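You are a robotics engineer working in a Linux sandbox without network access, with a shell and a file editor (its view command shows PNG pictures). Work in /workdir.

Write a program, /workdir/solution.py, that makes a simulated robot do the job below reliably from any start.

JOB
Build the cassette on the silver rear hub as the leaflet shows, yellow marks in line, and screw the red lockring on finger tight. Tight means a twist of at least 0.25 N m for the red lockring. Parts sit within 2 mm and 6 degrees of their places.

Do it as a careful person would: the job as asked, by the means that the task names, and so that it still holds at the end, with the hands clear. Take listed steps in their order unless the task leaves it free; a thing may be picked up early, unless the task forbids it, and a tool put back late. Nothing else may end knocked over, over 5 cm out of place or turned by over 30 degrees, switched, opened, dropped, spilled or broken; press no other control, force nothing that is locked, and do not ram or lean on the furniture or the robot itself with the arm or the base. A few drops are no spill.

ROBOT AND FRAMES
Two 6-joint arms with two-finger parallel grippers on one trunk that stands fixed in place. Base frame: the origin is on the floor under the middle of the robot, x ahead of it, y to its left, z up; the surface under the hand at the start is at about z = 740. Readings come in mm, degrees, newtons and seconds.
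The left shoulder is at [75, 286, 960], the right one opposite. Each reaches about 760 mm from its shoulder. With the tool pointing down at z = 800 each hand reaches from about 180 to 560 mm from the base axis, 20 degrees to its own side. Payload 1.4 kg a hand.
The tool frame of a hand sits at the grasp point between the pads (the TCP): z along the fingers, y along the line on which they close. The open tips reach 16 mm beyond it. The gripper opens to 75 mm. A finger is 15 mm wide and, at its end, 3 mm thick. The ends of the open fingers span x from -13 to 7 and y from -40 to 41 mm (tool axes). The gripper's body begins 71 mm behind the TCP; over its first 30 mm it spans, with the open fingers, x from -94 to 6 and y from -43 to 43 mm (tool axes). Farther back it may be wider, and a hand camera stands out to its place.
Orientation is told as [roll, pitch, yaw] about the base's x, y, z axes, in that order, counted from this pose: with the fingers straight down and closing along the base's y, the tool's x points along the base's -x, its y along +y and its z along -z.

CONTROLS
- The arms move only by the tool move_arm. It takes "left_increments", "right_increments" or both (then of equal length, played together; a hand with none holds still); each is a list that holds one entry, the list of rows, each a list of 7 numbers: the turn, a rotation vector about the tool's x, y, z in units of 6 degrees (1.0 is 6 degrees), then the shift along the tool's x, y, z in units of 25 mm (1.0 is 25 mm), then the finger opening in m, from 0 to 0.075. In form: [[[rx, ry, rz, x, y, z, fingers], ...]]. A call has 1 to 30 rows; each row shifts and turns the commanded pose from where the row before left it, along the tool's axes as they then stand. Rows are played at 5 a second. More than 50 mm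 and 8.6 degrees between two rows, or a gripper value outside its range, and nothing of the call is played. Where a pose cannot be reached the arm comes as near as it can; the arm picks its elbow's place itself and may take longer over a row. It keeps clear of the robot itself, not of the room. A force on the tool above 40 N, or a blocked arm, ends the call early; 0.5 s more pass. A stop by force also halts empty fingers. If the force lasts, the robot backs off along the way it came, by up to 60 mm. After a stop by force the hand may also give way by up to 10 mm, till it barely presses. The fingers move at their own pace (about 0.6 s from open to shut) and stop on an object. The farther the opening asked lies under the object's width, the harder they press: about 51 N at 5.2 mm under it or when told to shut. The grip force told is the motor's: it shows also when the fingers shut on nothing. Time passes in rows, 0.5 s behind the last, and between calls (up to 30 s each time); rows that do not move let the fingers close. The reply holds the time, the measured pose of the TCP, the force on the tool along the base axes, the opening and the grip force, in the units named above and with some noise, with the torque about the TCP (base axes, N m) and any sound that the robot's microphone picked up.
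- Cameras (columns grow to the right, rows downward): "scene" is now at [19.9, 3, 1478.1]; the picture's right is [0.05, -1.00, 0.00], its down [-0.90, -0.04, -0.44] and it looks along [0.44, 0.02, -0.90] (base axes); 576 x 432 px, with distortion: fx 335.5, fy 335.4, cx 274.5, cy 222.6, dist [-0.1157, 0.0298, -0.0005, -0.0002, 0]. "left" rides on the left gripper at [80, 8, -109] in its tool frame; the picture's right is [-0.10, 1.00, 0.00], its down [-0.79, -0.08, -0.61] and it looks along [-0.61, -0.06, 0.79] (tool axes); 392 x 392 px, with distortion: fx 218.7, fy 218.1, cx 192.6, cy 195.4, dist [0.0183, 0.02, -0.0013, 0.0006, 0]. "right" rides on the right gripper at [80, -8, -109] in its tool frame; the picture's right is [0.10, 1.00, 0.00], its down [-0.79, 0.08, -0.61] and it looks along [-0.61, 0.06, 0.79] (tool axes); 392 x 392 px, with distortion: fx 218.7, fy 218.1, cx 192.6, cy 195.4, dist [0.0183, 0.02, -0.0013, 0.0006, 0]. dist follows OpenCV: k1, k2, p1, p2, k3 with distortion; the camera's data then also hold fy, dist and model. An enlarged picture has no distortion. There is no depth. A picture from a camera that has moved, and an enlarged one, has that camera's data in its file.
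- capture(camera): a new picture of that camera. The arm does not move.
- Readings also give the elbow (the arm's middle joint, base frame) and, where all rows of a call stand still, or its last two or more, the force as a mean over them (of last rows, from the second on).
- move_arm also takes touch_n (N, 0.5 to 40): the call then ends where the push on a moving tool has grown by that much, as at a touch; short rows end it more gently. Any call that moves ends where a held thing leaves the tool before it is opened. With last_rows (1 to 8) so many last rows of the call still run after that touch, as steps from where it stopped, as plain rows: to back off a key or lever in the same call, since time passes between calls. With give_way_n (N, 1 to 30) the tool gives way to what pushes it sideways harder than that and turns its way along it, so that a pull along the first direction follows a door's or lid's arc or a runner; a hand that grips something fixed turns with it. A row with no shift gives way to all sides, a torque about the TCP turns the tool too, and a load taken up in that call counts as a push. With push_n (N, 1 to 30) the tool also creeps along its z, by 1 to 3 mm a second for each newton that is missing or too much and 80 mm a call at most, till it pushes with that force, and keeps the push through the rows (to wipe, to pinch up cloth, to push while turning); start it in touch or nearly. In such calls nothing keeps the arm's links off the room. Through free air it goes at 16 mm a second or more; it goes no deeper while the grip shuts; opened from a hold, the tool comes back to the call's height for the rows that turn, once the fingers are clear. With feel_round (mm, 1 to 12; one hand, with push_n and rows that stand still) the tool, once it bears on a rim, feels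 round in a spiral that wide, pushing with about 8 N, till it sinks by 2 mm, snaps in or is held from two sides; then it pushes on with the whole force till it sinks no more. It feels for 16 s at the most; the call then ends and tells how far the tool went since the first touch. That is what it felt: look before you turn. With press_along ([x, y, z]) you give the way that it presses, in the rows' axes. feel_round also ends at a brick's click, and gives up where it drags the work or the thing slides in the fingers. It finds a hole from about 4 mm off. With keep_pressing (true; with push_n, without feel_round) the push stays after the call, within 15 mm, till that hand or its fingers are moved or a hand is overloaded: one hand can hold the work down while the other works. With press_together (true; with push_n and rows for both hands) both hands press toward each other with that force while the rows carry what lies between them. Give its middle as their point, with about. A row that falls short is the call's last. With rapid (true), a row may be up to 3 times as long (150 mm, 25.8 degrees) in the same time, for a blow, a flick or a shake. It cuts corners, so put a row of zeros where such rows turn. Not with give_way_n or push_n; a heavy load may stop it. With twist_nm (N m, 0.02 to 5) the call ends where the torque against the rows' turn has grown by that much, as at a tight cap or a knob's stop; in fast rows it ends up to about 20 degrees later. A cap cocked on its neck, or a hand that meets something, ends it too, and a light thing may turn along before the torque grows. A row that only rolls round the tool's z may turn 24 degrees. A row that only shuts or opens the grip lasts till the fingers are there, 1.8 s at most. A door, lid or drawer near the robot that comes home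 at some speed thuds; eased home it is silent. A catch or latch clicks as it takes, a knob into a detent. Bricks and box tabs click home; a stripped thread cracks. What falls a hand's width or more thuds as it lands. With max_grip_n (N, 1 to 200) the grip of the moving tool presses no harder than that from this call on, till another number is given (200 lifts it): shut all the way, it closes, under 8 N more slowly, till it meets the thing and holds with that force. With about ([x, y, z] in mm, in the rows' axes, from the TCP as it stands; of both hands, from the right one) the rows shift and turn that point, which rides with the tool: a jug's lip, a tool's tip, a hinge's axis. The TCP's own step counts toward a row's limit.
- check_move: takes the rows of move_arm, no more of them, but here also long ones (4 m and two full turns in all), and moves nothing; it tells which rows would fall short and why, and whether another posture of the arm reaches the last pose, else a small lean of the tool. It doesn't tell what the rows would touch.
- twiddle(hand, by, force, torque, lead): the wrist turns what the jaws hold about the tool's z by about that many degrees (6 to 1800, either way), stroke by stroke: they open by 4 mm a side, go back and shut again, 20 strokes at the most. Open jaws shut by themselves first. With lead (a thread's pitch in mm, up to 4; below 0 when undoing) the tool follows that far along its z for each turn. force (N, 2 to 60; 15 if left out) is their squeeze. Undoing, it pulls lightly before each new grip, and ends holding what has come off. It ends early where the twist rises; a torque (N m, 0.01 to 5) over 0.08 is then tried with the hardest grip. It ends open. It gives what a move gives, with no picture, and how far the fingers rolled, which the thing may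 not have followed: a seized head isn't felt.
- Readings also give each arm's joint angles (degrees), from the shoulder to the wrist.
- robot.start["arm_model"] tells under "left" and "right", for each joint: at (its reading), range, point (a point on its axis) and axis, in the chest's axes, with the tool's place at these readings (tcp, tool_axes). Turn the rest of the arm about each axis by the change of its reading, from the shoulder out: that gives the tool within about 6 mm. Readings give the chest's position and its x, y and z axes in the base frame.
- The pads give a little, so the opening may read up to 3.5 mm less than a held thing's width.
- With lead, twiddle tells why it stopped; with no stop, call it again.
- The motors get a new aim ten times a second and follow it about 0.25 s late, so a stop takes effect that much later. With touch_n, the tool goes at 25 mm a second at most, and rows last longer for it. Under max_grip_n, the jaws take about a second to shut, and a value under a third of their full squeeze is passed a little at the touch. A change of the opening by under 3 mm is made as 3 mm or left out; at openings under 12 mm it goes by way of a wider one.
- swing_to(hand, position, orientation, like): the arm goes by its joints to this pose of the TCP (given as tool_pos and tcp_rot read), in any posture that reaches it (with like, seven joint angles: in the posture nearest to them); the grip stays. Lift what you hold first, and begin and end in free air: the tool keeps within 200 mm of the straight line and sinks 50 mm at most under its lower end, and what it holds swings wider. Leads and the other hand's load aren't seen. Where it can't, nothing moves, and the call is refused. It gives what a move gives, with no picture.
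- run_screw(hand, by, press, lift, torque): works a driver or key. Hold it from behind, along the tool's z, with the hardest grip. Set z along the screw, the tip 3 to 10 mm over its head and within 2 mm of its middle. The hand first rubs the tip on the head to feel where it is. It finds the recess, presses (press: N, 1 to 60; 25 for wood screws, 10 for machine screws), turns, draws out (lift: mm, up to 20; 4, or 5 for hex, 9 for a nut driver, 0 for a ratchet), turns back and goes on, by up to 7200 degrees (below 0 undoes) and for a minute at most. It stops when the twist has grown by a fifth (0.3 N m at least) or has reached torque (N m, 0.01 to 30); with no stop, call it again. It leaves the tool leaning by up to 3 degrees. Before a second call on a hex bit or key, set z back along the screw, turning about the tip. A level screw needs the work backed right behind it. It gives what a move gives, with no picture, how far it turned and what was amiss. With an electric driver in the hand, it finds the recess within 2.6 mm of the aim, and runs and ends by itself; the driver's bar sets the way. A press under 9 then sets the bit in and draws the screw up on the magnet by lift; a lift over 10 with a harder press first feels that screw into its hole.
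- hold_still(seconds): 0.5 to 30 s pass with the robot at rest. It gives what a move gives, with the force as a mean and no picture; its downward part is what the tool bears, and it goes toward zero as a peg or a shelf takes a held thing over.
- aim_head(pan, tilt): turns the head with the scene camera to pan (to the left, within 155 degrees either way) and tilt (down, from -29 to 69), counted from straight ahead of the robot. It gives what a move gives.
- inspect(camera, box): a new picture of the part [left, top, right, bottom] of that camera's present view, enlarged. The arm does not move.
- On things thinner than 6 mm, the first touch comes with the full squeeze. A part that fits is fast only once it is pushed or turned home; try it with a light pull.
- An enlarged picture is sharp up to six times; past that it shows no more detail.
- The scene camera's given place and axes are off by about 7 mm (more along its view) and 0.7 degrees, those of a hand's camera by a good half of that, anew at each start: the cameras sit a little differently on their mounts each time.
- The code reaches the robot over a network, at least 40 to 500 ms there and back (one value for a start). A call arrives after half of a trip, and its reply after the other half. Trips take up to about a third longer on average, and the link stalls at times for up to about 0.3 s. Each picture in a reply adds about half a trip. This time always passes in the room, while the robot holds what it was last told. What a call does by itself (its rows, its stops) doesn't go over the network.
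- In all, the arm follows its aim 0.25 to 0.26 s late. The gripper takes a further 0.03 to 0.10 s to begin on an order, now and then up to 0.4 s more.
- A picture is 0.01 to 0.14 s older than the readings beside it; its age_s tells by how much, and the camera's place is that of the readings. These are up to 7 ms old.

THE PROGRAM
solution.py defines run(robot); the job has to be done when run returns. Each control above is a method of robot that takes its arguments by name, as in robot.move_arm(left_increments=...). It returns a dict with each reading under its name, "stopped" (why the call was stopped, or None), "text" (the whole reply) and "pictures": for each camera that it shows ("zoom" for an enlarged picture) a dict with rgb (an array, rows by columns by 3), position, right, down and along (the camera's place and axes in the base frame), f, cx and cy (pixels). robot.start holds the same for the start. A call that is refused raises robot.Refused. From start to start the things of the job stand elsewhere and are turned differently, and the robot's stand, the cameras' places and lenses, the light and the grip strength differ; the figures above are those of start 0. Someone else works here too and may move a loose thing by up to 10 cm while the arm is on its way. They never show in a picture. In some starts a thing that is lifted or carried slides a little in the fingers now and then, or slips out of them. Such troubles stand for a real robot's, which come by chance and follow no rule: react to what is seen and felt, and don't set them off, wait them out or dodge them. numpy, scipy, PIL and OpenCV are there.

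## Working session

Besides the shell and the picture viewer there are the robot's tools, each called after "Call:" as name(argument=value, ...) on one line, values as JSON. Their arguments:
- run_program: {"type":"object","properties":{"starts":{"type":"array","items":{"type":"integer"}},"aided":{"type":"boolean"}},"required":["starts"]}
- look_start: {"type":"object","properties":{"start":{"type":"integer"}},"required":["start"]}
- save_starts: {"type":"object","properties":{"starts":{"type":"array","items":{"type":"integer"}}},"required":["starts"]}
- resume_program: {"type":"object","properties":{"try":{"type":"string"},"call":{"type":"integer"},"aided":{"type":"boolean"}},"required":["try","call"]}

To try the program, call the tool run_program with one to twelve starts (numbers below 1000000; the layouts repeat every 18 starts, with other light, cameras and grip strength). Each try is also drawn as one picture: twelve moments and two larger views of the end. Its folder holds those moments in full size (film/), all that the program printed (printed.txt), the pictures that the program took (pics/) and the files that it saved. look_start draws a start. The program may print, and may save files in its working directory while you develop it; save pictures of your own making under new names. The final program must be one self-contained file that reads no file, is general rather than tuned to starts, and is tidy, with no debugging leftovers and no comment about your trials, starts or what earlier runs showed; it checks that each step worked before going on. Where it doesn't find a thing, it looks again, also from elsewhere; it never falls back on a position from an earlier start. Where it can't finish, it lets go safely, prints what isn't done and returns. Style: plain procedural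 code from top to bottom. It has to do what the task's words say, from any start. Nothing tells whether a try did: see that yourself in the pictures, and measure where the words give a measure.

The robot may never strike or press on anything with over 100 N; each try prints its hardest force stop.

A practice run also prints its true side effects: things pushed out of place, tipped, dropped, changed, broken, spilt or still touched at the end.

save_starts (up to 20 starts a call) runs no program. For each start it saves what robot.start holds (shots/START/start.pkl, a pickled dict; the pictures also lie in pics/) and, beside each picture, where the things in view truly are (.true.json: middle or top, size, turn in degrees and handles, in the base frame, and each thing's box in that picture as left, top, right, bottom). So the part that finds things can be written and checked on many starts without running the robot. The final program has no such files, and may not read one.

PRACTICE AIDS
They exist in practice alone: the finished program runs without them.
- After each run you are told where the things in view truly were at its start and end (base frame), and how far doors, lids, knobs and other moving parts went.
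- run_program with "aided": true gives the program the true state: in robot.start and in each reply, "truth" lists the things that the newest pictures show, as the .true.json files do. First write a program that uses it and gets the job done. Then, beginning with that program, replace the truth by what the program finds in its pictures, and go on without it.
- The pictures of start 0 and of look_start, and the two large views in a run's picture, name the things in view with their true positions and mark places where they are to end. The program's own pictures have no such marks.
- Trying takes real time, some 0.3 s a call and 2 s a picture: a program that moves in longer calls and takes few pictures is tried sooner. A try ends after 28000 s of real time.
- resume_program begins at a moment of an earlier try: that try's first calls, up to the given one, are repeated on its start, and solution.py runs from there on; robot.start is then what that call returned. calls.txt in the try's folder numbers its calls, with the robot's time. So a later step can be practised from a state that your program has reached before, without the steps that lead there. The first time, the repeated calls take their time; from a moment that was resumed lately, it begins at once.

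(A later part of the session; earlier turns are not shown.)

```bash
cd /workdir && cat dev/src/10_geom* dev/src/20_vision* dev/src/30_shapes*
```

```text
from contextlib import suppress
from functools import cache
from itertools import product
from types import SimpleNamespace

import cv2
import numpy as np
from scipy.signal import fftconvolve
from scipy.spatial.transform import Rotation

# ---------------------------------------------------------------- geometry
# Lengths are in mm and angles in degrees. A pose is a pair (position, axes).

UP = np.array([0.0, 0.0, 1.0])
HAND_DOWN = np.diag([-1.0, 1.0, -1.0])
SIDE = {"left": 1, "right": -1}
OTHER = {"left": "right", "right": "left"}


class Trouble(Exception):
    """A step that could not be completed."""


def turn(vector):
    return Rotation.from_rotvec(np.asarray(vector, float), degrees=True).as_matrix()


def turn_vector(axes):
    return Rotation.from_matrix(axes).as_rotvec(degrees=True)


def about(axis, angle):
    c, s = np.cos(np.radians(angle)), np.sin(np.radians(angle))
    i, j = {"x": (1, 2), "y": (2, 0), "z": (0, 1)}[axis]
    axes = np.eye(3)
    axes[i, i], axes[i, j], axes[j, i], axes[j, j] = c, -s, s, c
    return axes


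def norm(vector):
    return float(np.linalg.norm(vector))


def unit(vector):
    return vector / np.linalg.norm(vector, axis=-1, keepdims=True)


def wrap(angle):
    return (angle + 180) % 360 - 180


def bearing(vector):
    return float(np.degrees(np.arctan2(vector[1], vector[0])))


def polar(radius, angle, z=0.0):
    angle = np.radians(angle)
    return np.stack(np.broadcast_arrays(radius * np.cos(angle), radius * np.sin(angle), z), -1).astype(float)


def compose(a, b):
    return a[0] + a[1] @ b[0], a[1] @ b[1]


def inverse(a):
    return -a[1].T @ a[0], a[1].T


def relative(a, b):
    """Pose b in the frame of pose a."""
    return compose(inverse(a), b)


def difference(a, b):
    """The shift and the turn that lead from pose b to pose a."""
    return np.r_[a[0] - b[0], turn_vector(a[1] @ b[1].T)]


def shifted(pose, shift):
    return pose[0] + shift, pose[1]


def turned(pose, rotation, centre):
    return centre + rotation @ (pose[0] - centre), rotation @ pose[1]


def between(a, b, share):
    return a[0] + (b[0] - a[0]) * share, turn(turn_vector(b[1] @ a[1].T) * share) @ a[1]


def levelling(axes):
    """The least rotation that stands the z of these axes upright."""
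    axis = np.cross(axes[:, 2], UP)
    return turn(axis / max(norm(axis), 1e-9) * tilt_of(axes))


def tilt_of(axes):
    return float(np.degrees(np.arccos(np.clip(axes[2, 2], -1, 1))))


def heading(axes):
    return bearing((levelling(axes) @ axes)[:, 0])


# ---------------------------------------------------------------- fitting outlines to pictures
# A view is a picture with its camera's pose (columns: right, down, along).
# An outline is a function of the eye's place in a thing's own frame. It gives rows of
# edge point (3), edge direction (3), weight (1) for the edges that can be seen from there.


def camera_pose(picture):
    axes = np.column_stack([picture["right"], picture["down"], picture["along"]])
    return np.array(picture["position"], float), Rotation.from_matrix(axes).as_matrix()


def make_view(picture, pose):
    return {"pose": pose, "f": np.array([picture["f"], picture.get("fy", picture["f"])]),
            "centre": np.array([picture["cx"], picture["cy"]]), "dist": picture.get("dist"),
            "image": np.asarray(picture["rgb"], np.float32), "hidden": None}


def project(view, points):
    local = (points - view["pose"][0]) @ view["pose"][1]
    flat = local[..., :2] / np.maximum(local[..., 2:], 1.0)
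    if view["dist"] is not None:
        r2 = np.minimum((flat ** 2).sum(-1, keepdims=True), 2.0)
        flat = flat * (1 + view["dist"][0] * r2 + view["dist"][1] * r2 ** 2)
    return flat * view["f"] + view["centre"]


def in_picture(view, pixels, margin):
    size = np.array(view["image"].shape[1::-1]) - 1
    return ((pixels >= margin) & (pixels <= size - margin)).all(-1)


def sample(image, pixels):
    pixels = pixels.astype(np.float32)
    return cv2.remap(image, pixels[..., 0], pixels[..., 1], cv2.INTER_LINEAR, borderMode=cv2.BORDER_REPLICATE)


def colours(view, pose, points):
    """The colours seen at points that are given in the frame of pose."""
    pixels = project(view, points @ pose[1].T + pose[0])
    return sample(view["image"], pixels.reshape(-1, pixels.shape[-2], 2)).reshape(*points.shape[:-1], 3)


def projected_edges(view, outline, pose):
    """World points, pixels, image normals and weights of the outline's edges within the picture."""
    edges = outline((view["pose"][0] - pose[0]) @ pose[1])
    points = edges[:, :3] @ pose[1].T + pose[0]
    pixels = project(view, points)
    along = project(view, points + 0.01 * edges[:, 3:6] @ pose[1].T) - pixels
    normals = unit(along[:, ::-1] * [1, -1] + 1e-12)
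    keep = in_picture(view, pixels, 3) & (edges[:, 6] > 0)
    if view["hidden"]:
        keep &= ~view["hidden"](points)
    return points[keep], pixels[keep], normals[keep], edges[keep, 6]


def nearest_edges(view, pixels, normals, reach):
    """Distance along each normal to the clearest edge nearby, and how sure that edge is (0 to 1)."""
    steps = np.arange(-reach - 2.5, reach + 2.6, 0.5)
    line = pixels[:, None] + steps[:, None] * normals[:, None]
    side = normals[:, None, ::-1] * [1, -1]
    profile = sum(sample(view["image"], line + k * side) for k in (-1, 0, 1)) / 3
    kernel = np.arange(-4, 5) * np.exp(-0.5 * (np.arange(-4, 5) / 1.6) ** 2)
    slope = cv2.filter2D(profile, -1, (kernel / (kernel @ np.arange(-2, 2.1, 0.5)))[None])
    slope = np.linalg.norm(slope, axis=2) / np.sqrt(1.0 + profile.mean(2) / 40)
    left, middle, right = slope[:, 3:-5], slope[:, 4:-4], slope[:, 5:-3]
    peaks = np.where((middle >= left) & (middle > right), middle, 0)
    best = (np.sqrt(peaks) * np.exp(-0.5 * (steps[4:-4] / reach) ** 2)).argmax(1)
    rows = np.arange(len(best))
    a, b, c = left[rows, best], middle[rows, best], right[rows, best]
    offset = steps[4:-4][best] + 0.25 * np.clip((a - c) / np.minimum(a - 2 * b + c, -1e-6), -2, 2)
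    return offset, np.clip((peaks[rows, best] - 1.2) / 3.0, 0, 1)


def refine(views, outline, pose, slack, reaches=(6, 4, 2.5, 1.5), anchor=None):
    """Fit a pose to the edges in the views. Slack is how far it may lie from anchor, along
    and about the anchor's axes. Gives the pose and the share of the outline that was matched."""
    anchor = anchor or pose
    frame = np.kron(np.eye(2), anchor[1].T)
    stiffness = frame.T @ np.diag(1.0 / np.asarray(slack, float) ** 2) @ frame
    share = 0.0
    for reach in reaches:
        blocks = []
        for view in views:
            points, pixels, normals, weights = projected_edges(view, outline, pose)
            if len(points) < 8:
                continue
            offsets, sure = nearest_edges(view, pixels, normals, reach)
            pull = np.column_stack([((project(view, points + step) - pixels) * normals).sum(1) * 100
                                    for step in np.eye(3) * 0.01])
            blocks.append(np.column_stack([pull, np.radians(np.cross(points - pose[0], pull)), offsets, sure, weights]))
        if not blocks:
            return pose, 0.0
        blocks = np.vstack(blocks)
        slopes, offsets, sure, weights = blocks[:, :6], blocks[:, 6], blocks[:, 7], blocks[:, 8]
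        away = difference(pose, anchor)
        step = np.zeros(6)
        for spread in np.geomspace(reach, max(reach / 5, 0.35), 6):
            trust = sure * weights / (1 + ((offsets - slopes @ step) / spread) ** 2) ** 1.5
            weighted = slopes.T * trust / (1 + spread) ** 2
            step = np.linalg.solve(weighted @ slopes + stiffness, weighted @ offsets - stiffness @ away)
        pose = pose[0] + step[:3], turn(step[3:]) @ pose[1]
        share = float((weights * sure * (np.abs(offsets - slopes @ step) < 0.8)).sum() / weights.sum())
    return pose, share


def edge_maps(view):
    """Half-size maps of edge strength for twelve edge directions."""
    if "edge maps" not in view:
        image = cv2.GaussianBlur(view["image"], (0, 0), 1.0)
        scale = 8 * np.sqrt(1.0 + image.mean(2, keepdims=True) / 40)
        dx, dy = cv2.Sobel(image, -1, 1, 0) / scale, cv2.Sobel(image, -1, 0, 1) / scale
        xx, xy, yy = (dx * dx).sum(2), (dx * dy).sum(2), (dy * dy).sum(2)
        total = xx + yy + 1e-6
        maps = []
        for c, s, _ in polar(1, np.arange(0, 180, 15)):
            part = (c * c * xx + 2 * c * s * xy + s * s * yy) / total
            strength = (part ** 4 * total / (total + 6.0)).astype(np.float32)
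            maps.append(cv2.GaussianBlur(strength, (0, 0), 1.2)[::2, ::2])
        view["edge maps"] = np.array(maps)
    return view["edge maps"]


def direction_bins(normals):
    return np.round(np.arctan2(normals[:, 1], normals[:, 0]) / np.radians(15)).astype(int) % 12


def search(view, outline, guesses, span, keep=4):
    """Slide each guessed pose across the line of sight by up to span; give the best few."""
    eye = view["pose"][0]
    depth = (guesses[0][0] - eye) @ view["pose"][1][:, 2]
    reach = int(span * view["f"][0] / depth / 2) + 1
    maps = np.pad(edge_maps(view), ((0, 0), (reach, reach), (reach, reach)))
    found = []
    for pose in guesses:
        _, pixels, normals, weights = projected_edges(view, outline, pose)
        if len(pixels) < 8:
            continue
        picks = np.linspace(0, len(pixels) - 1, min(len(pixels), 200)).astype(int)
        bins, cells = direction_bins(normals), np.round(pixels / 2).astype(int)
        score = sum(weights[i] * maps[bins[i], cells[i, 1]:cells[i, 1] + 2 * reach + 1,
                                      cells[i, 0]:cells[i, 0] + 2 * reach + 1] for i in picks)
        row, column = np.unravel_index(score.argmax(), score.shape)
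        sight = (pose[0] - eye) @ view["pose"][1]
        moved = sight + np.r_[2 * (np.array([column, row]) - reach) * sight[2] / view["f"], 0]
        swing = turn(view["pose"][1] @ np.degrees(np.cross(unit(sight), unit(moved))))
        found.append((score.max() / weights[picks].sum(), (eye + view["pose"][1] @ moved, swing @ pose[1])))
    return [pose for _, pose in sorted(found, key=lambda item: -item[0])[:keep]]


def triangulate(views, outline, pose, eye, span):
    """Slide the pose along the line of sight from eye to where all the views agree best."""
    shifts = np.arange(-span, span + 0.1, 0.3)[:, None] * unit(pose[0] - eye)
    score = np.zeros(len(shifts))
    for view in views:
        points, _, normals, weights = projected_edges(view, outline, pose)
        maps = edge_maps(view)
        cells = np.round(project(view, points + shifts[:, None]) / 2).astype(int).clip(0, np.array(maps.shape[:0:-1]) - 1)
        score += maps[direction_bins(normals), cells[..., 1], cells[..., 0]] @ weights
    return shifted(pose, shifts[score.argmax()])


def guesses_round(view, pose, depth, tilt, spin):
    """Poses spread along the line of sight, tipped toward the eye, and spun about their z."""
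    sight = unit(pose[0] - view["pose"][0])
    across = unit(np.cross(sight, pose[1][:, 2]))

    def spread(span, step):
        count = int(np.ceil(span / step - 0.5))
        return np.arange(-count, count + 1) * step

    distance = norm(pose[0] - view["pose"][0])
    return [(pose[0] + d * sight, turn(t * across) @ turn(r * sight) @ pose[1] @ about("z", s))
            for d in spread(depth, 0.03 * distance) for t in spread(tilt, 2.5)
            for r in spread(tilt, 4.0) for s in spread(spin, 3.5)]


def locate(views, outline, pose, slack, span, depth=0.0, tilt=0.0, spin=0.0):
    """Search for the outline near pose in each view, then fit it to all of them."""
    starts = [pose]
    for view in views:
        found = search(view, outline, guesses_round(view, pose, depth, tilt, spin), span)
        starts += [triangulate(views, outline, start, view["pose"][0], 1.5 * span) if views[1:] else start for start in found]
    fits = [refine(views, outline, start, slack, (6, 4, 4, 2.5, 1.5), pose) for start in starts]
    return max(fits, key=lambda fit: fit[1])


# ---------------------------------------------------------------- the shapes of the things
# A part's frame lies in the middle of its top face, with z up and x toward its yellow mark.
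# The hub's frame lies in the middle of the freehub's top rim, with x toward its yellow stripe.

SPROCKETS = (28, 24, 21, 19, 17, 15, 13, 11)
LIGHTENING_HOLES = {28: (38.25, 3.8), 24: (34.25, 3.9), 21: (31.2, 3.25), 19: (29.18, 2.1)}
LEAFLET_ORDER = [28] + [kind for teeth in SPROCKETS[1:-1] for kind in ("spacer", teeth)] + [11, "lockring"]
FREEHUB_LENGTH = 33.35
AXLE_HEIGHT = 8.2
RIBS = [(22.5, 7.3)] + [(middle, 9.8) for middle in range(60, 301, 40)] + [(337.5, 7.3)]


def name_of(kind):
    return f"{kind}-tooth sprocket" if kind in SPROCKETS else kind


def pitch_radius(teeth):
    return 6.35 / np.sin(np.pi / teeth)


def radius_of(kind):
    return {"spacer": 21.5, "lockring": 20.0}.get(kind) or pitch_radius(kind) + 2


def height_of(kind):
    return {"spacer": 2.85, "lockring": 10.0, 11: 4.8}.get(kind, 1.8)


def rim_height_of(kind):
    return {"spacer": 3.0, "lockring": 4.5}.get(kind, 1.8)


def stack_top(stack):
    """The height in the hub's frame that these parts reach on it."""
    return sum(height_of(kind) for kind in stack) - FREEHUB_LENGTH


def stack_levels(stack):
    return [(kind, stack_top(stack[:count + 1])) for count, kind in enumerate(stack)]


def segment(a, b, count, weight=1.0):
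    a, b = np.asarray(a, float), np.asarray(b, float)
    points = a + (b - a) * (np.arange(count)[:, None] + 0.5) / count
    return np.column_stack([points, np.tile(unit(b - a), (count, 1)), np.full(count, weight)])


def arc(radius, z, count, weight=1.0, middle=0.0, half=180.0, centre=(0, 0, 0)):
    angles = middle + half * ((np.arange(count) + 0.5) * 2 / count - 1)
    return np.column_stack([polar(radius, angles, z) + centre, polar(1, angles + 90), np.full(count, weight)])


def behind_cylinder(points, eye, radius, top, bottom):
    """Which points are hidden from the eye by an upright cylinder round the z axis."""
    sight = eye - points
    rise = np.where(np.abs(sight[:, 2]) < 1e-6, 1e-6, sight[:, 2])
    ends = np.sort([(bottom - points[:, 2]) / rise, (top - points[:, 2]) / rise], axis=0).clip(0, 1)
    closest = -(points[:, :2] * sight[:, :2]).sum(1) / ((sight[:, :2] ** 2).sum(1) + 1e-9)
    nearest = points[:, :2] + sight[:, :2] * closest.clip(ends[0], ends[1])[:, None]
    return (ends[1] - ends[0] > 1e-3) & (np.linalg.norm(nearest, axis=1) < radius)


def without(edges, hidden):
    return np.column_stack([edges[:, :6], edges[:, 6] * ~hidden])


@cache
def sprocket_outline(teeth):
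    pitch, backward = 360 / teeth, [1, 1, 1, -1, -1, -1, 1]
    angles = 90 + pitch * (0.5 + np.arange(teeth)[:, None] + [-0.305, -0.075, 0.075, 0.305, 0.5])
    corners = polar(pitch_radius(teeth) - 2.8 / teeth + np.array([-2.43, 3.02, 3.02, -2.43, -3.63]), angles)
    if teeth == 11:
        corners[:, [0, 3]] += 0.25 * (corners[:, [1, 2]] - corners[:, [0, 3]])
    rim = [segment(tooth[a], tooth[a + 1], count) for tooth in corners for a, count in ((0, 3), (1, 1), (2, 3))]
    if teeth > 11:
        rim += [segment(tooth[3], tooth[4], 1) for tooth in corners]
        rim += [segment(tooth[4], after[0], 1) for tooth, after in zip(corners, np.roll(corners, -1, 0))]
    count = sum(len(rows) for rows in rim)
    if teeth in LIGHTENING_HOLES:
        circle, radius = LIGHTENING_HOLES[teeth]
        rim += [arc(radius, 0, 8, centre=polar(circle, angle)) * backward for angle in range(15, 360, 30)]
    bore = [arc(16.2, 0, 2, 1.0, angle, 7) for angle in range(0, 360, 40)]
    bore += [arc(17.66, 0, 2, 1.0, angle, 7) for angle, _ in RIBS]
    rim = np.vstack(rim + [np.vstack(bore) * backward])
    outward = np.cross(rim[:, 3:6], UP)

    def outline(eye):
        facing = ((eye - rim[:, :3]) * outward).sum(1) > 0
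        under = rim[:count][facing[:count]] - [0, 0, 1.8, 0, 0, 0, 0.4]
        return np.vstack([np.column_stack([rim[:, :6], np.where(facing, 0.5, 1.0)]), under])

    return outline


def ring_outline(outer, inner, thickness, depth):
    def outline(eye):
        near = bearing(eye)
        side = 1.0 if norm(eye[:2]) > 0.45 * eye[2] else 0.0
        return np.vstack([arc(outer, 0, 36, 1.0, near + 180, 90), arc(outer, 0, 36, 0.5, near, 90),
                          arc(outer, -thickness, 30, side, near, 75), arc(inner, 0, 30, 1.0, near, 90),
                          arc(inner, 0, 30, 0.5, near + 180, 90), arc(inner, -depth, 16, 0.5 * side, near + 180, 45)])

    return outline


def part_outline(kind):
    if kind == "spacer":
        return ring_outline(21.45, 17.6, 2.1, 2.2)
    if kind == "lockring":
        return ring_outline(19.68, 11.58, 4.4, 5.2)
    return sprocket_outline(kind)


def on_hub_outline(kind, height):
    """A part's outline without what the hub hides when the part's top face is at this height on it."""
    part = part_outline(kind)

    def outline(eye):
        edges = part(eye)
        hidden = behind_cylinder(edges[:, :3], eye, 18.2, -height, -height - FREEHUB_LENGTH)
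        return without(edges, hidden | behind_cylinder(edges[:, :3], eye, 5.5, AXLE_HEIGHT - height, -height - 20))

    return outline


def hub_outline(stack):
    """The hub with these parts on it."""
    top = np.vstack([arc(4.06, 8.18, 20), arc(7.52, 2.26, 24), arc(14.58, 0, 40, 0.7), arc(15.47, 0, 40)]
                    + [arc(17.3, -0.9, 3, 1.0, middle, 0.8 * half) for middle, half in RIBS])
    stripe = np.vstack([segment(polar(15.47, a, 0), polar(15.47, a, -15.15), 6) for a in (-13.2, 13.2)]
                       + [arc(15.47, -15.15, 5, 1.0, 0, 11)])
    flange = np.vstack([arc(29, -38, 60), arc(20.47, -33.6, 40)]
                       + [arc(1.1, -38, 5, 0.7, centre=polar(24.93, a)) for a in np.arange(16) * 22.5])
    sprockets = [(kind, level) for kind, level in stack_levels(stack) if kind in SPROCKETS]
    solids = [(4.9, 7.5, 0), (15.3, -0.2, -FREEHUB_LENGTH), (20.0, -33.8, -38)]
    solids += [(radius_of(kind) - 4, level - 0.4, level - 1.4) for kind, level in sprockets]
    solids += [(21.0, level - 0.2, level - 2.6) for kind, level in stack_levels(stack)[-2:] if kind == "spacer"]
    solids += [(20.0, level + 1, level - 10) for kind, level in stack_levels(stack) if kind == "lockring"]

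    def outline(eye):
        edges = [top, arc(4.85, 7.44, 10, 0.5, bearing(eye) + 180, 70)] + [stripe] * (abs(bearing(eye)) < 40)
        edges = [] if "lockring" in stack else edges
        lower = [] if stack else [flange]
        for kind, level in sprockets:
            rows = sprocket_outline(kind)(eye - level * UP) + [0, 0, level, 0, 0, 0, 0]
            near = rows[:, :2] @ unit(eye[:2]) > -5
            rows[:, 6] *= np.where(near, 0.7, 0.3)
            lower.append(rows if kind == sprockets[-1][0] else rows[near & (np.hypot(*rows[:, :2].T) > radius_of(kind) - 7)][::2])
        lower = np.vstack(lower)
        edges = np.vstack(edges + [lower[~behind_cylinder(lower[:, :3], eye, 17.5, 0, -FREEHUB_LENGTH)]])
        for solid in solids:
            edges = edges[~behind_cylinder(edges[:, :3], eye, *solid)]
        return edges

    return outline


def hidden_by_hand(tool, width, eye):
    """A test for the points that the fingers or the gripper's body hide from the eye."""
    eye = (eye - tool[0]) @ tool[1]

    def hidden(points):
        points = (points - tool[0]) @ tool[1]

        def crossing(axis, level):
            share = (level - points[:, axis]) / (eye[axis] - points[:, axis] + 1e-9)
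            return (points + (eye - points) * np.where((share > -0.01) & (share < 1), share, 1e6)[:, None]).T

        x, y, _ = crossing(2, -62)
        found = (x > -94) & (x < 10) & (np.abs(y) < 46)
        for side, (beyond, tip) in product((1, -1), ((0, 17), (3, 17), (8, -12), (15, -28))):
            x, _, z = crossing(1, side * (width / 2 + beyond))
            found |= (z < tip) & (z > -65) & (x < 8) & (x > 0.9 * (z - 16) - 6)
        return found

    return hidden


def hidden_by_part(kind, pose, eye):
    """A test for the points that a part hides from the eye."""
    eye = (eye - pose[0]) @ pose[1]

    def hidden(points):
        points = (points - pose[0]) @ pose[1]
        found = np.zeros(len(points), bool)
        for level in (0.5, -height_of(kind)):
            share = (level - points[:, 2]) / (eye[2] - points[:, 2])
            radius = np.linalg.norm((points + (eye - points) * share[:, None])[:, :2], axis=1)
            found |= (share > 0) & (radius < radius_of(kind) + 1) & (radius > (11 if kind == "lockring" else 16))
        return found

    return hidden


def finger_outline(eye):
    """The edges of the open fingers that the hand's own camera sees, in the tool's frame."""
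    edges = []
    for side in (1, -1):
        ends = [((7, 40.33, 14.5), (7, 45.04, -12), 12, 1), ((7, 45.04, -12), (7, 52.3, -28), 12, 1),
                ((4.5, 37.5, 15.7), (-3.4, 37.5, 15.7), 6, 1), ((-4.4, 37.5, 15.7), (-23, 37.5, -6), 14, 1),
                ((7, 38.9, 15.6), (7, 39.3, 15.6), 2, 3)]
        edges += [segment(np.multiply(a, (1, side, 1)), np.multiply(b, (1, side, 1)), count, weight)
                  for a, b, count, weight in ends]
    return np.vstack(edges)
```

```bash
cd /workdir && cat dev/src/40_arms* dev/src/50_looking*
```

```text
# ---------------------------------------------------------------- the arms' geometry

JOINT_RANGE = np.array([[-148, 173], [-88, 118], [2, 175], [-88, 88], [2, 178], [-118, 118]], float)
UPPER_ARM, FOREARM, FOREARM_CRANK, WRIST_LINK = 264.0, 252.24, 13.761, 74.0
WRIST_TO_TCP = np.array([166.3, 0.0, -44.0])
WRIST_TO_TOOL = about("y", 90)
FULL_OPENING = 75.0
BODY, ARM = slice(12, None), slice(42, None)
DECK = np.array([[165 - 5000.0, 0.0, 853.0, 5000.0]])
JOINT_FRICTION = np.array([0.35, -0.7, 0.4, 0.5, 0.45, 0.4])


def shoulder_of(side):
    return np.array([60.0, 300.0 * side, 960.0])


def arm_at(side, joints):
    """The tool's pose at these joint angles, and the places of the elbow and the two wrist joints."""
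    axes = about("z", -side * joints[0])
    shoulder = shoulder_of(side) + axes @ [20, 0, 0]
    axes = axes @ about("y", joints[1])
    elbow = shoulder + axes @ [0, 0, UPPER_ARM]
    axes = axes @ about("y", joints[2] - 90)
    pitch_joint = elbow + axes @ [245, 0, 60]
    axes = axes @ about("y", joints[3])
    wrist = pitch_joint + axes @ [WRIST_LINK, 0, 0]
    axes = axes @ about("z", side * (joints[4] - 90)) @ about("x", -side * joints[5])
    return (wrist + axes @ WRIST_TO_TCP, axes @ WRIST_TO_TOOL), (elbow, pitch_joint, wrist)


def pose_at(side, joints):
    return arm_at(side, joints)[0]


def joints_for(side, pose):
    """The joint angles for a pose of the tool; beyond its reach, those of the stretched arm."""
    axes = pose[1] @ WRIST_TO_TOOL.T
    wrist = pose[0] - axes @ WRIST_TO_TCP - shoulder_of(side)
    axes = about("z", -bearing(wrist)) @ axes
    pitch = np.arctan2(-axes[2, 0], axes[0, 0])
    yaw = np.degrees(np.arcsin(np.clip(axes[1, 0], -1, 1)))
    roll = np.degrees(np.arctan2(-axes[1, 2], axes[1, 1]))
    out = norm(wrist[:2]) - 20 - WRIST_LINK * np.cos(pitch)
    rise = wrist[2] + WRIST_LINK * np.sin(pitch)
    bend = np.arccos(np.clip((out ** 2 + rise ** 2 - UPPER_ARM ** 2 - FOREARM ** 2) / (2 * UPPER_ARM * FOREARM), -1, 1))
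    lift = np.degrees(np.arctan2(out, rise) - np.arctan2(FOREARM * np.sin(bend), UPPER_ARM + FOREARM * np.cos(bend)))
    elbow = np.degrees(bend) + FOREARM_CRANK
    return np.array([-side * bearing(wrist), lift, elbow, wrap(np.degrees(pitch) - lift - elbow + 90),
                     90 + side * yaw, -side * roll])


def room_of(joints):
    """How far a posture is from the joints' limits, the stretched arm, a wrist over the shoulder and the robot's deck."""
    lift, forearm, pitch = np.radians(np.cumsum(joints[1:4]) - [0, FOREARM_CRANK, 0])
    out = UPPER_ARM * np.sin(lift) + FOREARM * np.sin(forearm) + WRIST_LINK * np.sin(pitch)
    room = min((joints - JOINT_RANGE[:, 0]).min(), (JOINT_RANGE[:, 1] - joints).min(), (joints[2] - 30) / 1.5, (out - 80) / 3)
    return room if room < 0 else min(room, (gap_to_posts(balls_at(1, joints, 40.0), DECK) - 8) / 1.5)


def leaning(azimuth, lean):
    """Tool axes with the fingers leaning from straight down toward azimuth, closing level."""
    return about("z", azimuth) @ about("y", -lean) @ HAND_DOWN


@cache
def hand_balls(side, opening):
    """Balls (middle and radius, in the tool's frame) that stand for the fingers, the gripper and its camera."""
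    balls = [(x, s * (opening / 2 + y), z, y) for s in (1, -1)
             for x, z, y in ((5, 14, 2), (-3, 14, 2), (3, -10, 4), (-22, -10, 4), (-2, -35, 9), (-40, -35, 9))]
    balls += [(x, y, z, 3) for x in (-91, -68, -44, -20, 3) for y in (-40, 0, 40) for z in (-65, -98)]
    balls += [(-44, 0, z, 32) for z in (-120, -160)] + [(86, 9 * side, -118, 22), (35, 0, -115, 22)]
    return np.array(balls, float)


def balls_at(side, joints, opening):
    (place, axes), (elbow, pitch_joint, wrist) = arm_at(side, joints)
    balls = hand_balls(side, opening)
    links = [elbow + (pitch_joint - elbow) * f for f in (0.25, 0.5, 0.75, 1.0)] + [wrist]
    return np.vstack([np.column_stack([balls[:, :3] @ axes.T + place, balls[:, 3]]),
                      np.column_stack([links, [42, 42, 45, 50, 42]])])


def arm_balls(hand, joints, opening):
    return balls_at(hand.side, joints + hand.offsets, opening) + [*hand.base, 0]


def gap_to_posts(balls, posts):
    """The least gap between balls and upright posts, given as rows of x, y, top and radius."""
    beside = np.linalg.norm(balls[:, None, :2] - posts[:, :2], axis=2) - posts[:, 3]
    above = balls[:, None, 2] - posts[:, 2]
    gap = np.where((beside > 0) & (above > 0), np.hypot(beside, above), np.maximum(beside, above))
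    return float((gap - balls[:, 3:]).min())


def gap_between(balls, others):
    return float((np.linalg.norm(balls[:, None, :3] - others[:, :3], axis=2) - balls[:, 3:] - others[:, 3]).min())


def gap_to_sight(balls, eye, target):
    """The least gap between balls and the line of sight from eye to target."""
    way = unit(target - eye)
    along = ((balls[:, :3] - eye) @ way).clip(0, norm(target - eye))
    return float((np.linalg.norm(balls[:, :3] - eye - along[:, None] * way, axis=1) - balls[:, 3]).min())


# ---------------------------------------------------------------- moving a hand
# True poses are those in the scene camera's frame. A hand keeps the pose it was last told (aim), the pose
# it reads, and how its true pose differs from that just now (shift, twist). From all its sightings it
# learns how far its joints are off their readings (offsets) and its shoulder off its place (base).

SIGHTING_NOISE = np.array([2, 2, 2, 0.6, 0.6, 0.6])
LIKELY_ERRORS = np.array([0.7, 0.8, 1.3, 2.5, 2.5, 2.5, 9, 9, 7])


def new_hand(name):
    return SimpleNamespace(name=name, side=SIDE[name], aim=None, read=None, opening=FULL_OPENING, width=FULL_OPENING,
                           shift=np.zeros(3), twist=np.eye(3), sightings={}, offsets=np.zeros(6), base=np.zeros(3),
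                           mount=None, held=None)


def note_readings(bench, reply):
    for hand in bench.hands.values():
        if hand.name + "_tool_pos" in reply:
            axes = Rotation.from_euler("xyz", reply[hand.name + "_tcp_rot"], degrees=True).as_matrix() @ HAND_DOWN
            hand.read = np.array(reply[hand.name + "_tool_pos"], float), axes
            hand.width = reply[hand.name + "_width"]
            hand.force = np.array(reply.get(hand.name + "_mean force", reply[hand.name + "_wrist_force"]), float)
            hand.torque = np.array(reply[hand.name + "_torque"], float)
    return reply


def true_pose(hand):
    return hand.read[0] + hand.shift, hand.twist @ hand.read[1]


def reading_for(hand, pose):
    return pose[0] - hand.shift, hand.twist.T @ pose[1]


def posture_for(hand, pose):
    """The joint readings at which the hand has this true pose."""
    return joints_for(hand.side, shifted(pose, -hand.base)) - hand.offsets


def pose_of(hand, joints):
    """The hand's true pose at these joint readings."""
    return shifted(pose_at(hand.side, joints + hand.offsets), hand.base)


def set_true_pose(hand, pose):
    hand.shift, hand.twist = pose[0] - hand.read[0], pose[1] @ hand.read[1].T


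def learn_true_pose(hand, pose):
    set_true_pose(hand, pose)
    joints = joints_for(hand.side, hand.read)
    slopes = [difference(pose_at(hand.side, joints + step), pose_at(hand.side, joints)) * 100 for step in np.eye(6) / 100]
    equations = np.column_stack([*slopes, np.eye(6, 3), difference(pose, hand.read)]) / SIGHTING_NOISE[:, None]
    hand.sightings[tuple(joints // 30)] = equations
    rows = np.vstack([*hand.sightings.values(), np.eye(9, 10) / LIKELY_ERRORS[:, None]])
    hand.offsets, hand.base = np.split(np.linalg.lstsq(rows[:, :9], rows[:, 9], rcond=None)[0], [6])


def line(start, end, step=25.0, swing=5.0):
    """Poses along the straight way from start to end, one for each row."""
    count = max(1, int(np.ceil(max(norm(end[0] - start[0]) / step, norm(turn_vector(end[1] @ start[1].T)) / swing))))
    return [between(start, end, share) for share in np.arange(1, count + 1) / count]


def play(bench, hand, aims, opening=None, rest=0, **limits):
    """Lead the hand through these aims, one in each row, with one opening or one for each of them.
    Tells whether the twist limit ended the move; any other early stop is trouble."""
    openings = np.broadcast_to(hand.opening if opening is None else opening, max(len(aims), 1))
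    steps = [(aim, width) for start, end, width in zip([hand.aim] + aims, aims, openings)
             for aim in line(start, end, 48, 8.4)]
    steps += [(aims[-1] if aims else hand.aim, openings[-1])] * rest
    for first in range(0, len(steps), 30):
        rows = []
        for aim, hand.opening in steps[first:first + 30]:
            shift, rotation = relative(hand.aim, aim)
            rows.append([float(v) for v in (*turn_vector(rotation) / 6, *shift / 25, hand.opening / 1000)])
            hand.aim = aim
        reply = note_readings(bench, bench.robot.move_arm(**{hand.name + "_increments": [rows]}, **limits))
        if reply["stopped"] or "out of reach" in reply["text"]:
            hand.aim = hand.read
            if "torque grew" in str(reply["stopped"]):
                return True
            raise Trouble(f"the {hand.name} arm was {reply['stopped'] or 'short of its aim'}")
    return False


def glide(bench, hand, pose):
    """Move the hand straight to a true pose nearby."""
    play(bench, hand, line(hand.aim, reading_for(hand, pose), 10), rest=1)


def trembling(hand, aims, strengths):
    """The same aims with a tremble of the joints on them, about as large as friction lets them trail."""
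    return [pose_at(hand.side, joints_for(hand.side, aim) + JOINT_FRICTION * strength * (-1) ** row)
            for row, (aim, strength) in enumerate(zip(aims, np.broadcast_to(strengths, len(aims))))]


def settle(bench, hand, pose, trust=0.5):
    """Move to a true pose and shake the joints' friction out there. The reading then tells where the aim lies."""
    way = line(hand.aim, reading_for(hand, pose), 8, 3)
    aims = trembling(hand, way + way[-1:] * 13, np.r_[np.full(len(way) - 1, 1.8), np.linspace(1.8, 0.5, 14)])
    play(bench, hand, aims + way[-1:])
    note("settled", difference(hand.read, hand.aim))
    hand.aim = between(hand.aim, hand.read, trust)
# ---------------------------------------------------------------- looking

TABLE_HEIGHT = 740.0
PLAN_HEIGHT = TABLE_HEIGHT + 31
WORK_AREA = (190, 690), (-560, 560)
SURE_SHARE = 0.42
FOUND_SHARE = 0.53
GOOD_SHARE = 0.68
CLEAR_MARK = 0.5


def new_bench(robot):
    bench = SimpleNamespace(robot=robot, hands={name: new_hand(name) for name in SIDE}, lenses={}, hub=None, stack=[],
                            grasp=None, loose=None, parts=[], posts=[], floor=TABLE_HEIGHT + 12)
    note_readings(bench, robot.start)
    for camera, picture in robot.start["pictures"].items():
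        bench.lenses[camera] = make_view(picture, camera_pose(picture))
    for hand in bench.hands.values():
        hand.aim = hand.read
        hand.mount = hand.given_mount = relative(hand.read, bench.lenses[hand.name]["pose"])
    return bench


def eye_of(bench, camera):
    if camera == "scene":
        return bench.lenses["scene"]["pose"]
    return compose(true_pose(bench.hands[camera]), bench.hands[camera].mount)


def hidden_by_hands(bench, eye):
    left, right = (hidden_by_hand(true_pose(hand), hand.width, eye) for hand in bench.hands.values())
    return lambda points: left(points) | right(points)


def look(bench, camera, centre, radius):
    """An enlarged view of the ball round centre."""
    lens = {**bench.lenses[camera], "pose": eye_of(bench, camera)}
    size = np.array(lens["image"].shape[1::-1], float)
    across = np.vstack([lens["pose"][1].T[:2], -lens["pose"][1].T[:2]])
    pixels = project(lens, centre + radius * across)
    half = size * np.clip((np.ptp(pixels, axis=0) / size).max() / 2, 1 / 12, 0.49)
    middle = np.clip(pixels.mean(0), half, size - half)
    box = [float(v) for v in (*(middle - half), *(middle + half))]
    picture = bench.robot.inspect(camera=camera, box=box)["pictures"]["zoom"]
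    if camera != "scene":
        hand = bench.hands[camera]
        hand.read = compose(camera_pose(picture), inverse(hand.given_mount))
    view = make_view(picture, eye_of(bench, camera))
    return {**view, "hidden": hidden_by_hands(bench, view["pose"][0])}


def aim_head(bench, pan, tilt):
    note_readings(bench, bench.robot.aim_head(pan=pan, tilt=tilt))
    picture = bench.robot.capture(camera="scene")["pictures"]["scene"]
    bench.lenses["scene"] = make_view(picture, camera_pose(picture))


def calibrate_camera(bench, hand):
    """Find from the open fingers how the hand's camera really sits."""
    hand.mount = hand.given_mount
    views = []
    for y in (-38, 38):
        view = look(bench, hand.name, compose(true_pose(hand), (np.array([3.0, y, 4.0]), np.eye(3)))[0], 22)
        views.append({**view, "pose": hand.given_mount, "hidden": None})
    guesses = [(depth * unit(hand.given_mount[0]), np.eye(3)) for depth in range(-12, 13, 2)]
    fits = [locate(views, finger_outline, guess, [5, 5, 5, 0.4, 0.4, 0.4], 10) for guess in guesses]
    tool, share = max(fits, key=lambda fit: fit[1])
    note("cal", share, tool[0], turn_vector(tool[1]))
    if share > 0.5:
        hand.mount = relative(tool, hand.given_mount)


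def leeway(span):
    """Slack, span, depth and tilt for locating a thing that may be this far from where a hand is thought to be."""
    return [span] * 3 + [1.2 + span / 6] * 3, span, span / 2, span / 4


def take_bearings(hand, seen, known, span):
    """A thing of known pose was seen at another through this hand's camera: correct the hand's true pose."""
    away = difference(seen, known)
    if norm(away[:3]) > 2 * span + 6 or norm(away[3:]) > span / 3 + 5:
        raise Trouble(f"the {hand.name} hand's camera and the scene camera disagree")
    learn_true_pose(hand, compose(known, relative(seen, true_pose(hand))))


def plan_view(bench):
    """The work area from straight above at the parts' height, one pixel to the millimetre (rows along x)."""
    xs, ys = (np.arange(*span) for span in WORK_AREA)
    points = np.stack(np.broadcast_arrays(xs[:, None], ys, PLAN_HEIGHT), -1).astype(float)
    plan, nearest = np.zeros(points.shape, np.float32), np.full(points.shape[:2], np.inf)
    for x in np.linspace(*WORK_AREA[0], 5)[1::2]:
        for y in np.linspace(*WORK_AREA[1], 9)[1::2]:
            view = look(bench, "scene", np.array([x, y, PLAN_HEIGHT]), 135)
            pixels = project(view, points)
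            distance = np.hypot(points[..., 0] - x, points[..., 1] - y)
            better = in_picture(view, pixels, 1) & (distance < nearest)
            plan[better], nearest[better] = sample(view["image"], pixels)[better], distance[better]
    return plan


def at_height(bench, spot, height):
    """Where a thing that shows at this spot of the plan view is, if it lies at that height."""
    eye = eye_of(bench, "scene")[0]
    return eye + (np.r_[spot, PLAN_HEIGHT] - eye) * (height - eye[2]) / (PLAN_HEIGHT - eye[2])


def peaks_of(score, count, apart):
    """The highest places of a score over the plan view, as (x, y)."""
    score, found = score.copy(), []
    for _ in range(count):
        row, column = np.unravel_index(score.argmax(), score.shape)
        found.append(np.array([row + WORK_AREA[0][0], column + WORK_AREA[1][0]], float))
        score[max(row - apart, 0):row + apart, max(column - apart, 0):column + apart] = -np.inf
    return found


def disc_grid(radius):
    x, y = np.mgrid[-radius:radius + 1, -radius:radius + 1]
    return np.hypot(x, y), np.arctan2(y, x)


def correlate(image, kernel):
    return fftconvolve(image, kernel[::-1, ::-1], "same")


def teeth_score(plan, teeth):
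    """How well a circle of that many teeth is centred on each place of the plan view."""
    radius, angle = disc_grid(int(radius_of(teeth)) + 2)
    band = (np.abs(radius - pitch_radius(teeth) + 1) < 2.5) * 1.0
    band /= band.sum()
    channels = np.moveaxis(np.log(plan + 10), 2, 0)
    kernel = band * np.exp(1j * teeth * angle)
    wave = sum(np.abs(correlate(c, kernel - band * kernel.sum())) ** 2 for c in channels)
    spread = sum(correlate(c * c, band) - correlate(c, band) ** 2 for c in channels)
    return wave / (spread + 0.003)


def ring_score(image, inner, outer):
    """How well a bright ring with these radii is centred on each place of the image."""
    image = cv2.GaussianBlur(image, (0, 0), 0.8)
    slope = cv2.Sobel(image, -1, 0, 1) + 1j * cv2.Sobel(image, -1, 1, 0)
    slope /= np.abs(slope) + 0.15
    radius, angle = disc_grid(int(outer) + 3)
    bands = [np.exp(-0.5 * (radius - r) ** 2) for r in (inner, outer)]
    rising, falling = (correlate(slope, band / band.sum() * np.exp(-1j * angle)).real for band in bands)
    return rising - falling


def redness(image):
    return np.log((image[..., 0] + 10) / (image[..., 1] + 10))


def mark_turn(views, teeth, pose):
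    """The turn that faces the sprocket's pose to its mark, a triangle that is yellower and brighter than the
    metal on both sides of it, and how much yellower it is there than where the pose faces now."""
    radii = (18.7, 19.6) if teeth == 11 else (20.5, 22.3, 24.0)
    patches = np.array([[(x, y + side * (x / 2 - 6), 0) for x in radii for y in (-0.6, 0, 0.6)] for side in (0, 1, -1)])
    turns = np.arange(teeth) * 360 / teeth
    yellow = bright = 0
    for view in views:
        red, green, blue = np.moveaxis(colours(view, pose, np.array([patches @ about("z", t).T for t in turns])), -1, 0)
        bright += np.median(np.sqrt(green + 10), axis=2)
        yellow += np.median(np.sqrt(green + 10) * (green - blue) / (red + green + blue + 30), axis=2)
    score = yellow + 0.2 * bright
    best = (score[:, 0] - score[:, 1:].max(1)).argmax()
    return turns[best], yellow[best, 0] - yellow[0, 0]


def fit_part(views, kind, guess, slack, span, depth=0.0, tilt=0.0, clear_mark=None):
    """Find a part near its guessed pose. With clear_mark a sprocket may be turned any way,
    and its pose goes over to another tooth if the mark is at least that clear there."""
    outline, any_turn = part_outline(kind), kind in SPROCKETS and clear_mark is not None
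    pose, share = locate(views, outline, guess, slack, span, depth, tilt, 180 / kind if any_turn else 0)
    if any_turn:
        angle, clear = mark_turn(views, kind, pose)
        note("mark", wrap(angle), clear)
        if angle and clear > clear_mark:
            pose, share = refine(views, outline, (pose[0], pose[1] @ about("z", angle)), slack, (2.5, 1.5, 1.5))
    return pose, share


def fit_lying_part(bench, kind, place, span, depth):
    """Fit a part that lies level near place in the scene camera; gives its pose and the share matched."""
    view = look(bench, "scene", place, radius_of(kind) + span + 8)
    pose, share = fit_part([view], kind, (place, np.eye(3)), [20, 20, depth, 1, 1, 30], span, depth, clear_mark=-np.inf)
    return (pose[0], about("z", heading(pose[1]))), share


def find_parts(bench, plan, kinds):
    """Look for these parts at the likeliest places of the plan view; gives those that were found."""
    found = []
    for kind in [kind for kind in (*SPROCKETS, "lockring", "spacer") if kind in kinds]:
        if kind in SPROCKETS:
            score = teeth_score(plan, kind)
        elif kind == "spacer":
            score = ring_score(-np.log(plan.mean(2) + 10), 16.8, 21.8)
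        else:
            score = ring_score(redness(plan), 11.0, 20.5)
        sprockets = [part.pose[0][2] for part in found if part.kind in SPROCKETS]
        level, depth = (np.median(sprockets), 5) if len(sprockets) > 2 else (PLAN_HEIGHT, 15)
        wanted, fits = kinds.count(kind), []
        for spot in peaks_of(score, wanted + 8, 25):
            good = [pose for pose, share in fits if share > GOOD_SHARE]
            taken = any(norm(place[:2] - spot) < 35 for place, _ in good + [part.pose for part in found])
            on_hub = norm(at_height(bench, spot, bench.hub[0][2] - 30)[:2] - bench.hub[0][:2]) < 65
            if len(good) < wanted and not taken and not on_hub:
                fits.append(fit_lying_part(bench, kind, at_height(bench, spot, level), 13, depth))
        for pose, share in sorted(fits, key=lambda fit: -fit[1])[:wanted]:
            note("found", kind, pose[0], heading(pose[1]), share)
            if share > FOUND_SHARE:
                found.append(SimpleNamespace(kind=kind, pose=pose))
    return found


def find_hub(bench, plan):
    """The hub's pose, sought over the reddest broad patches of the plan view (its stand), or None."""
    outline = hub_outline(bench.stack)
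    height, depth = (bench.hub[0][2], 1) if bench.hub else (TABLE_HEIGHT + 140, 20)
    red = (redness(plan) > np.log((plan[..., 1] + 10) / (plan[..., 2] + 10)) + 0.25).astype(np.float32)
    for spot in peaks_of(cv2.blur(red, (121, 121)), 3, 80):
        place = np.r_[spot + [10, 0], height]
        view = look(bench, "scene", place - 20 * UP, 75)
        pose, share = locate([view], outline, (place, about("z", 180)), [40, 40, depth, 1, 1, 20], 35, 0.75 * depth, 0, 30)
        if share > FOUND_SHARE:
            return pose
    return None
```

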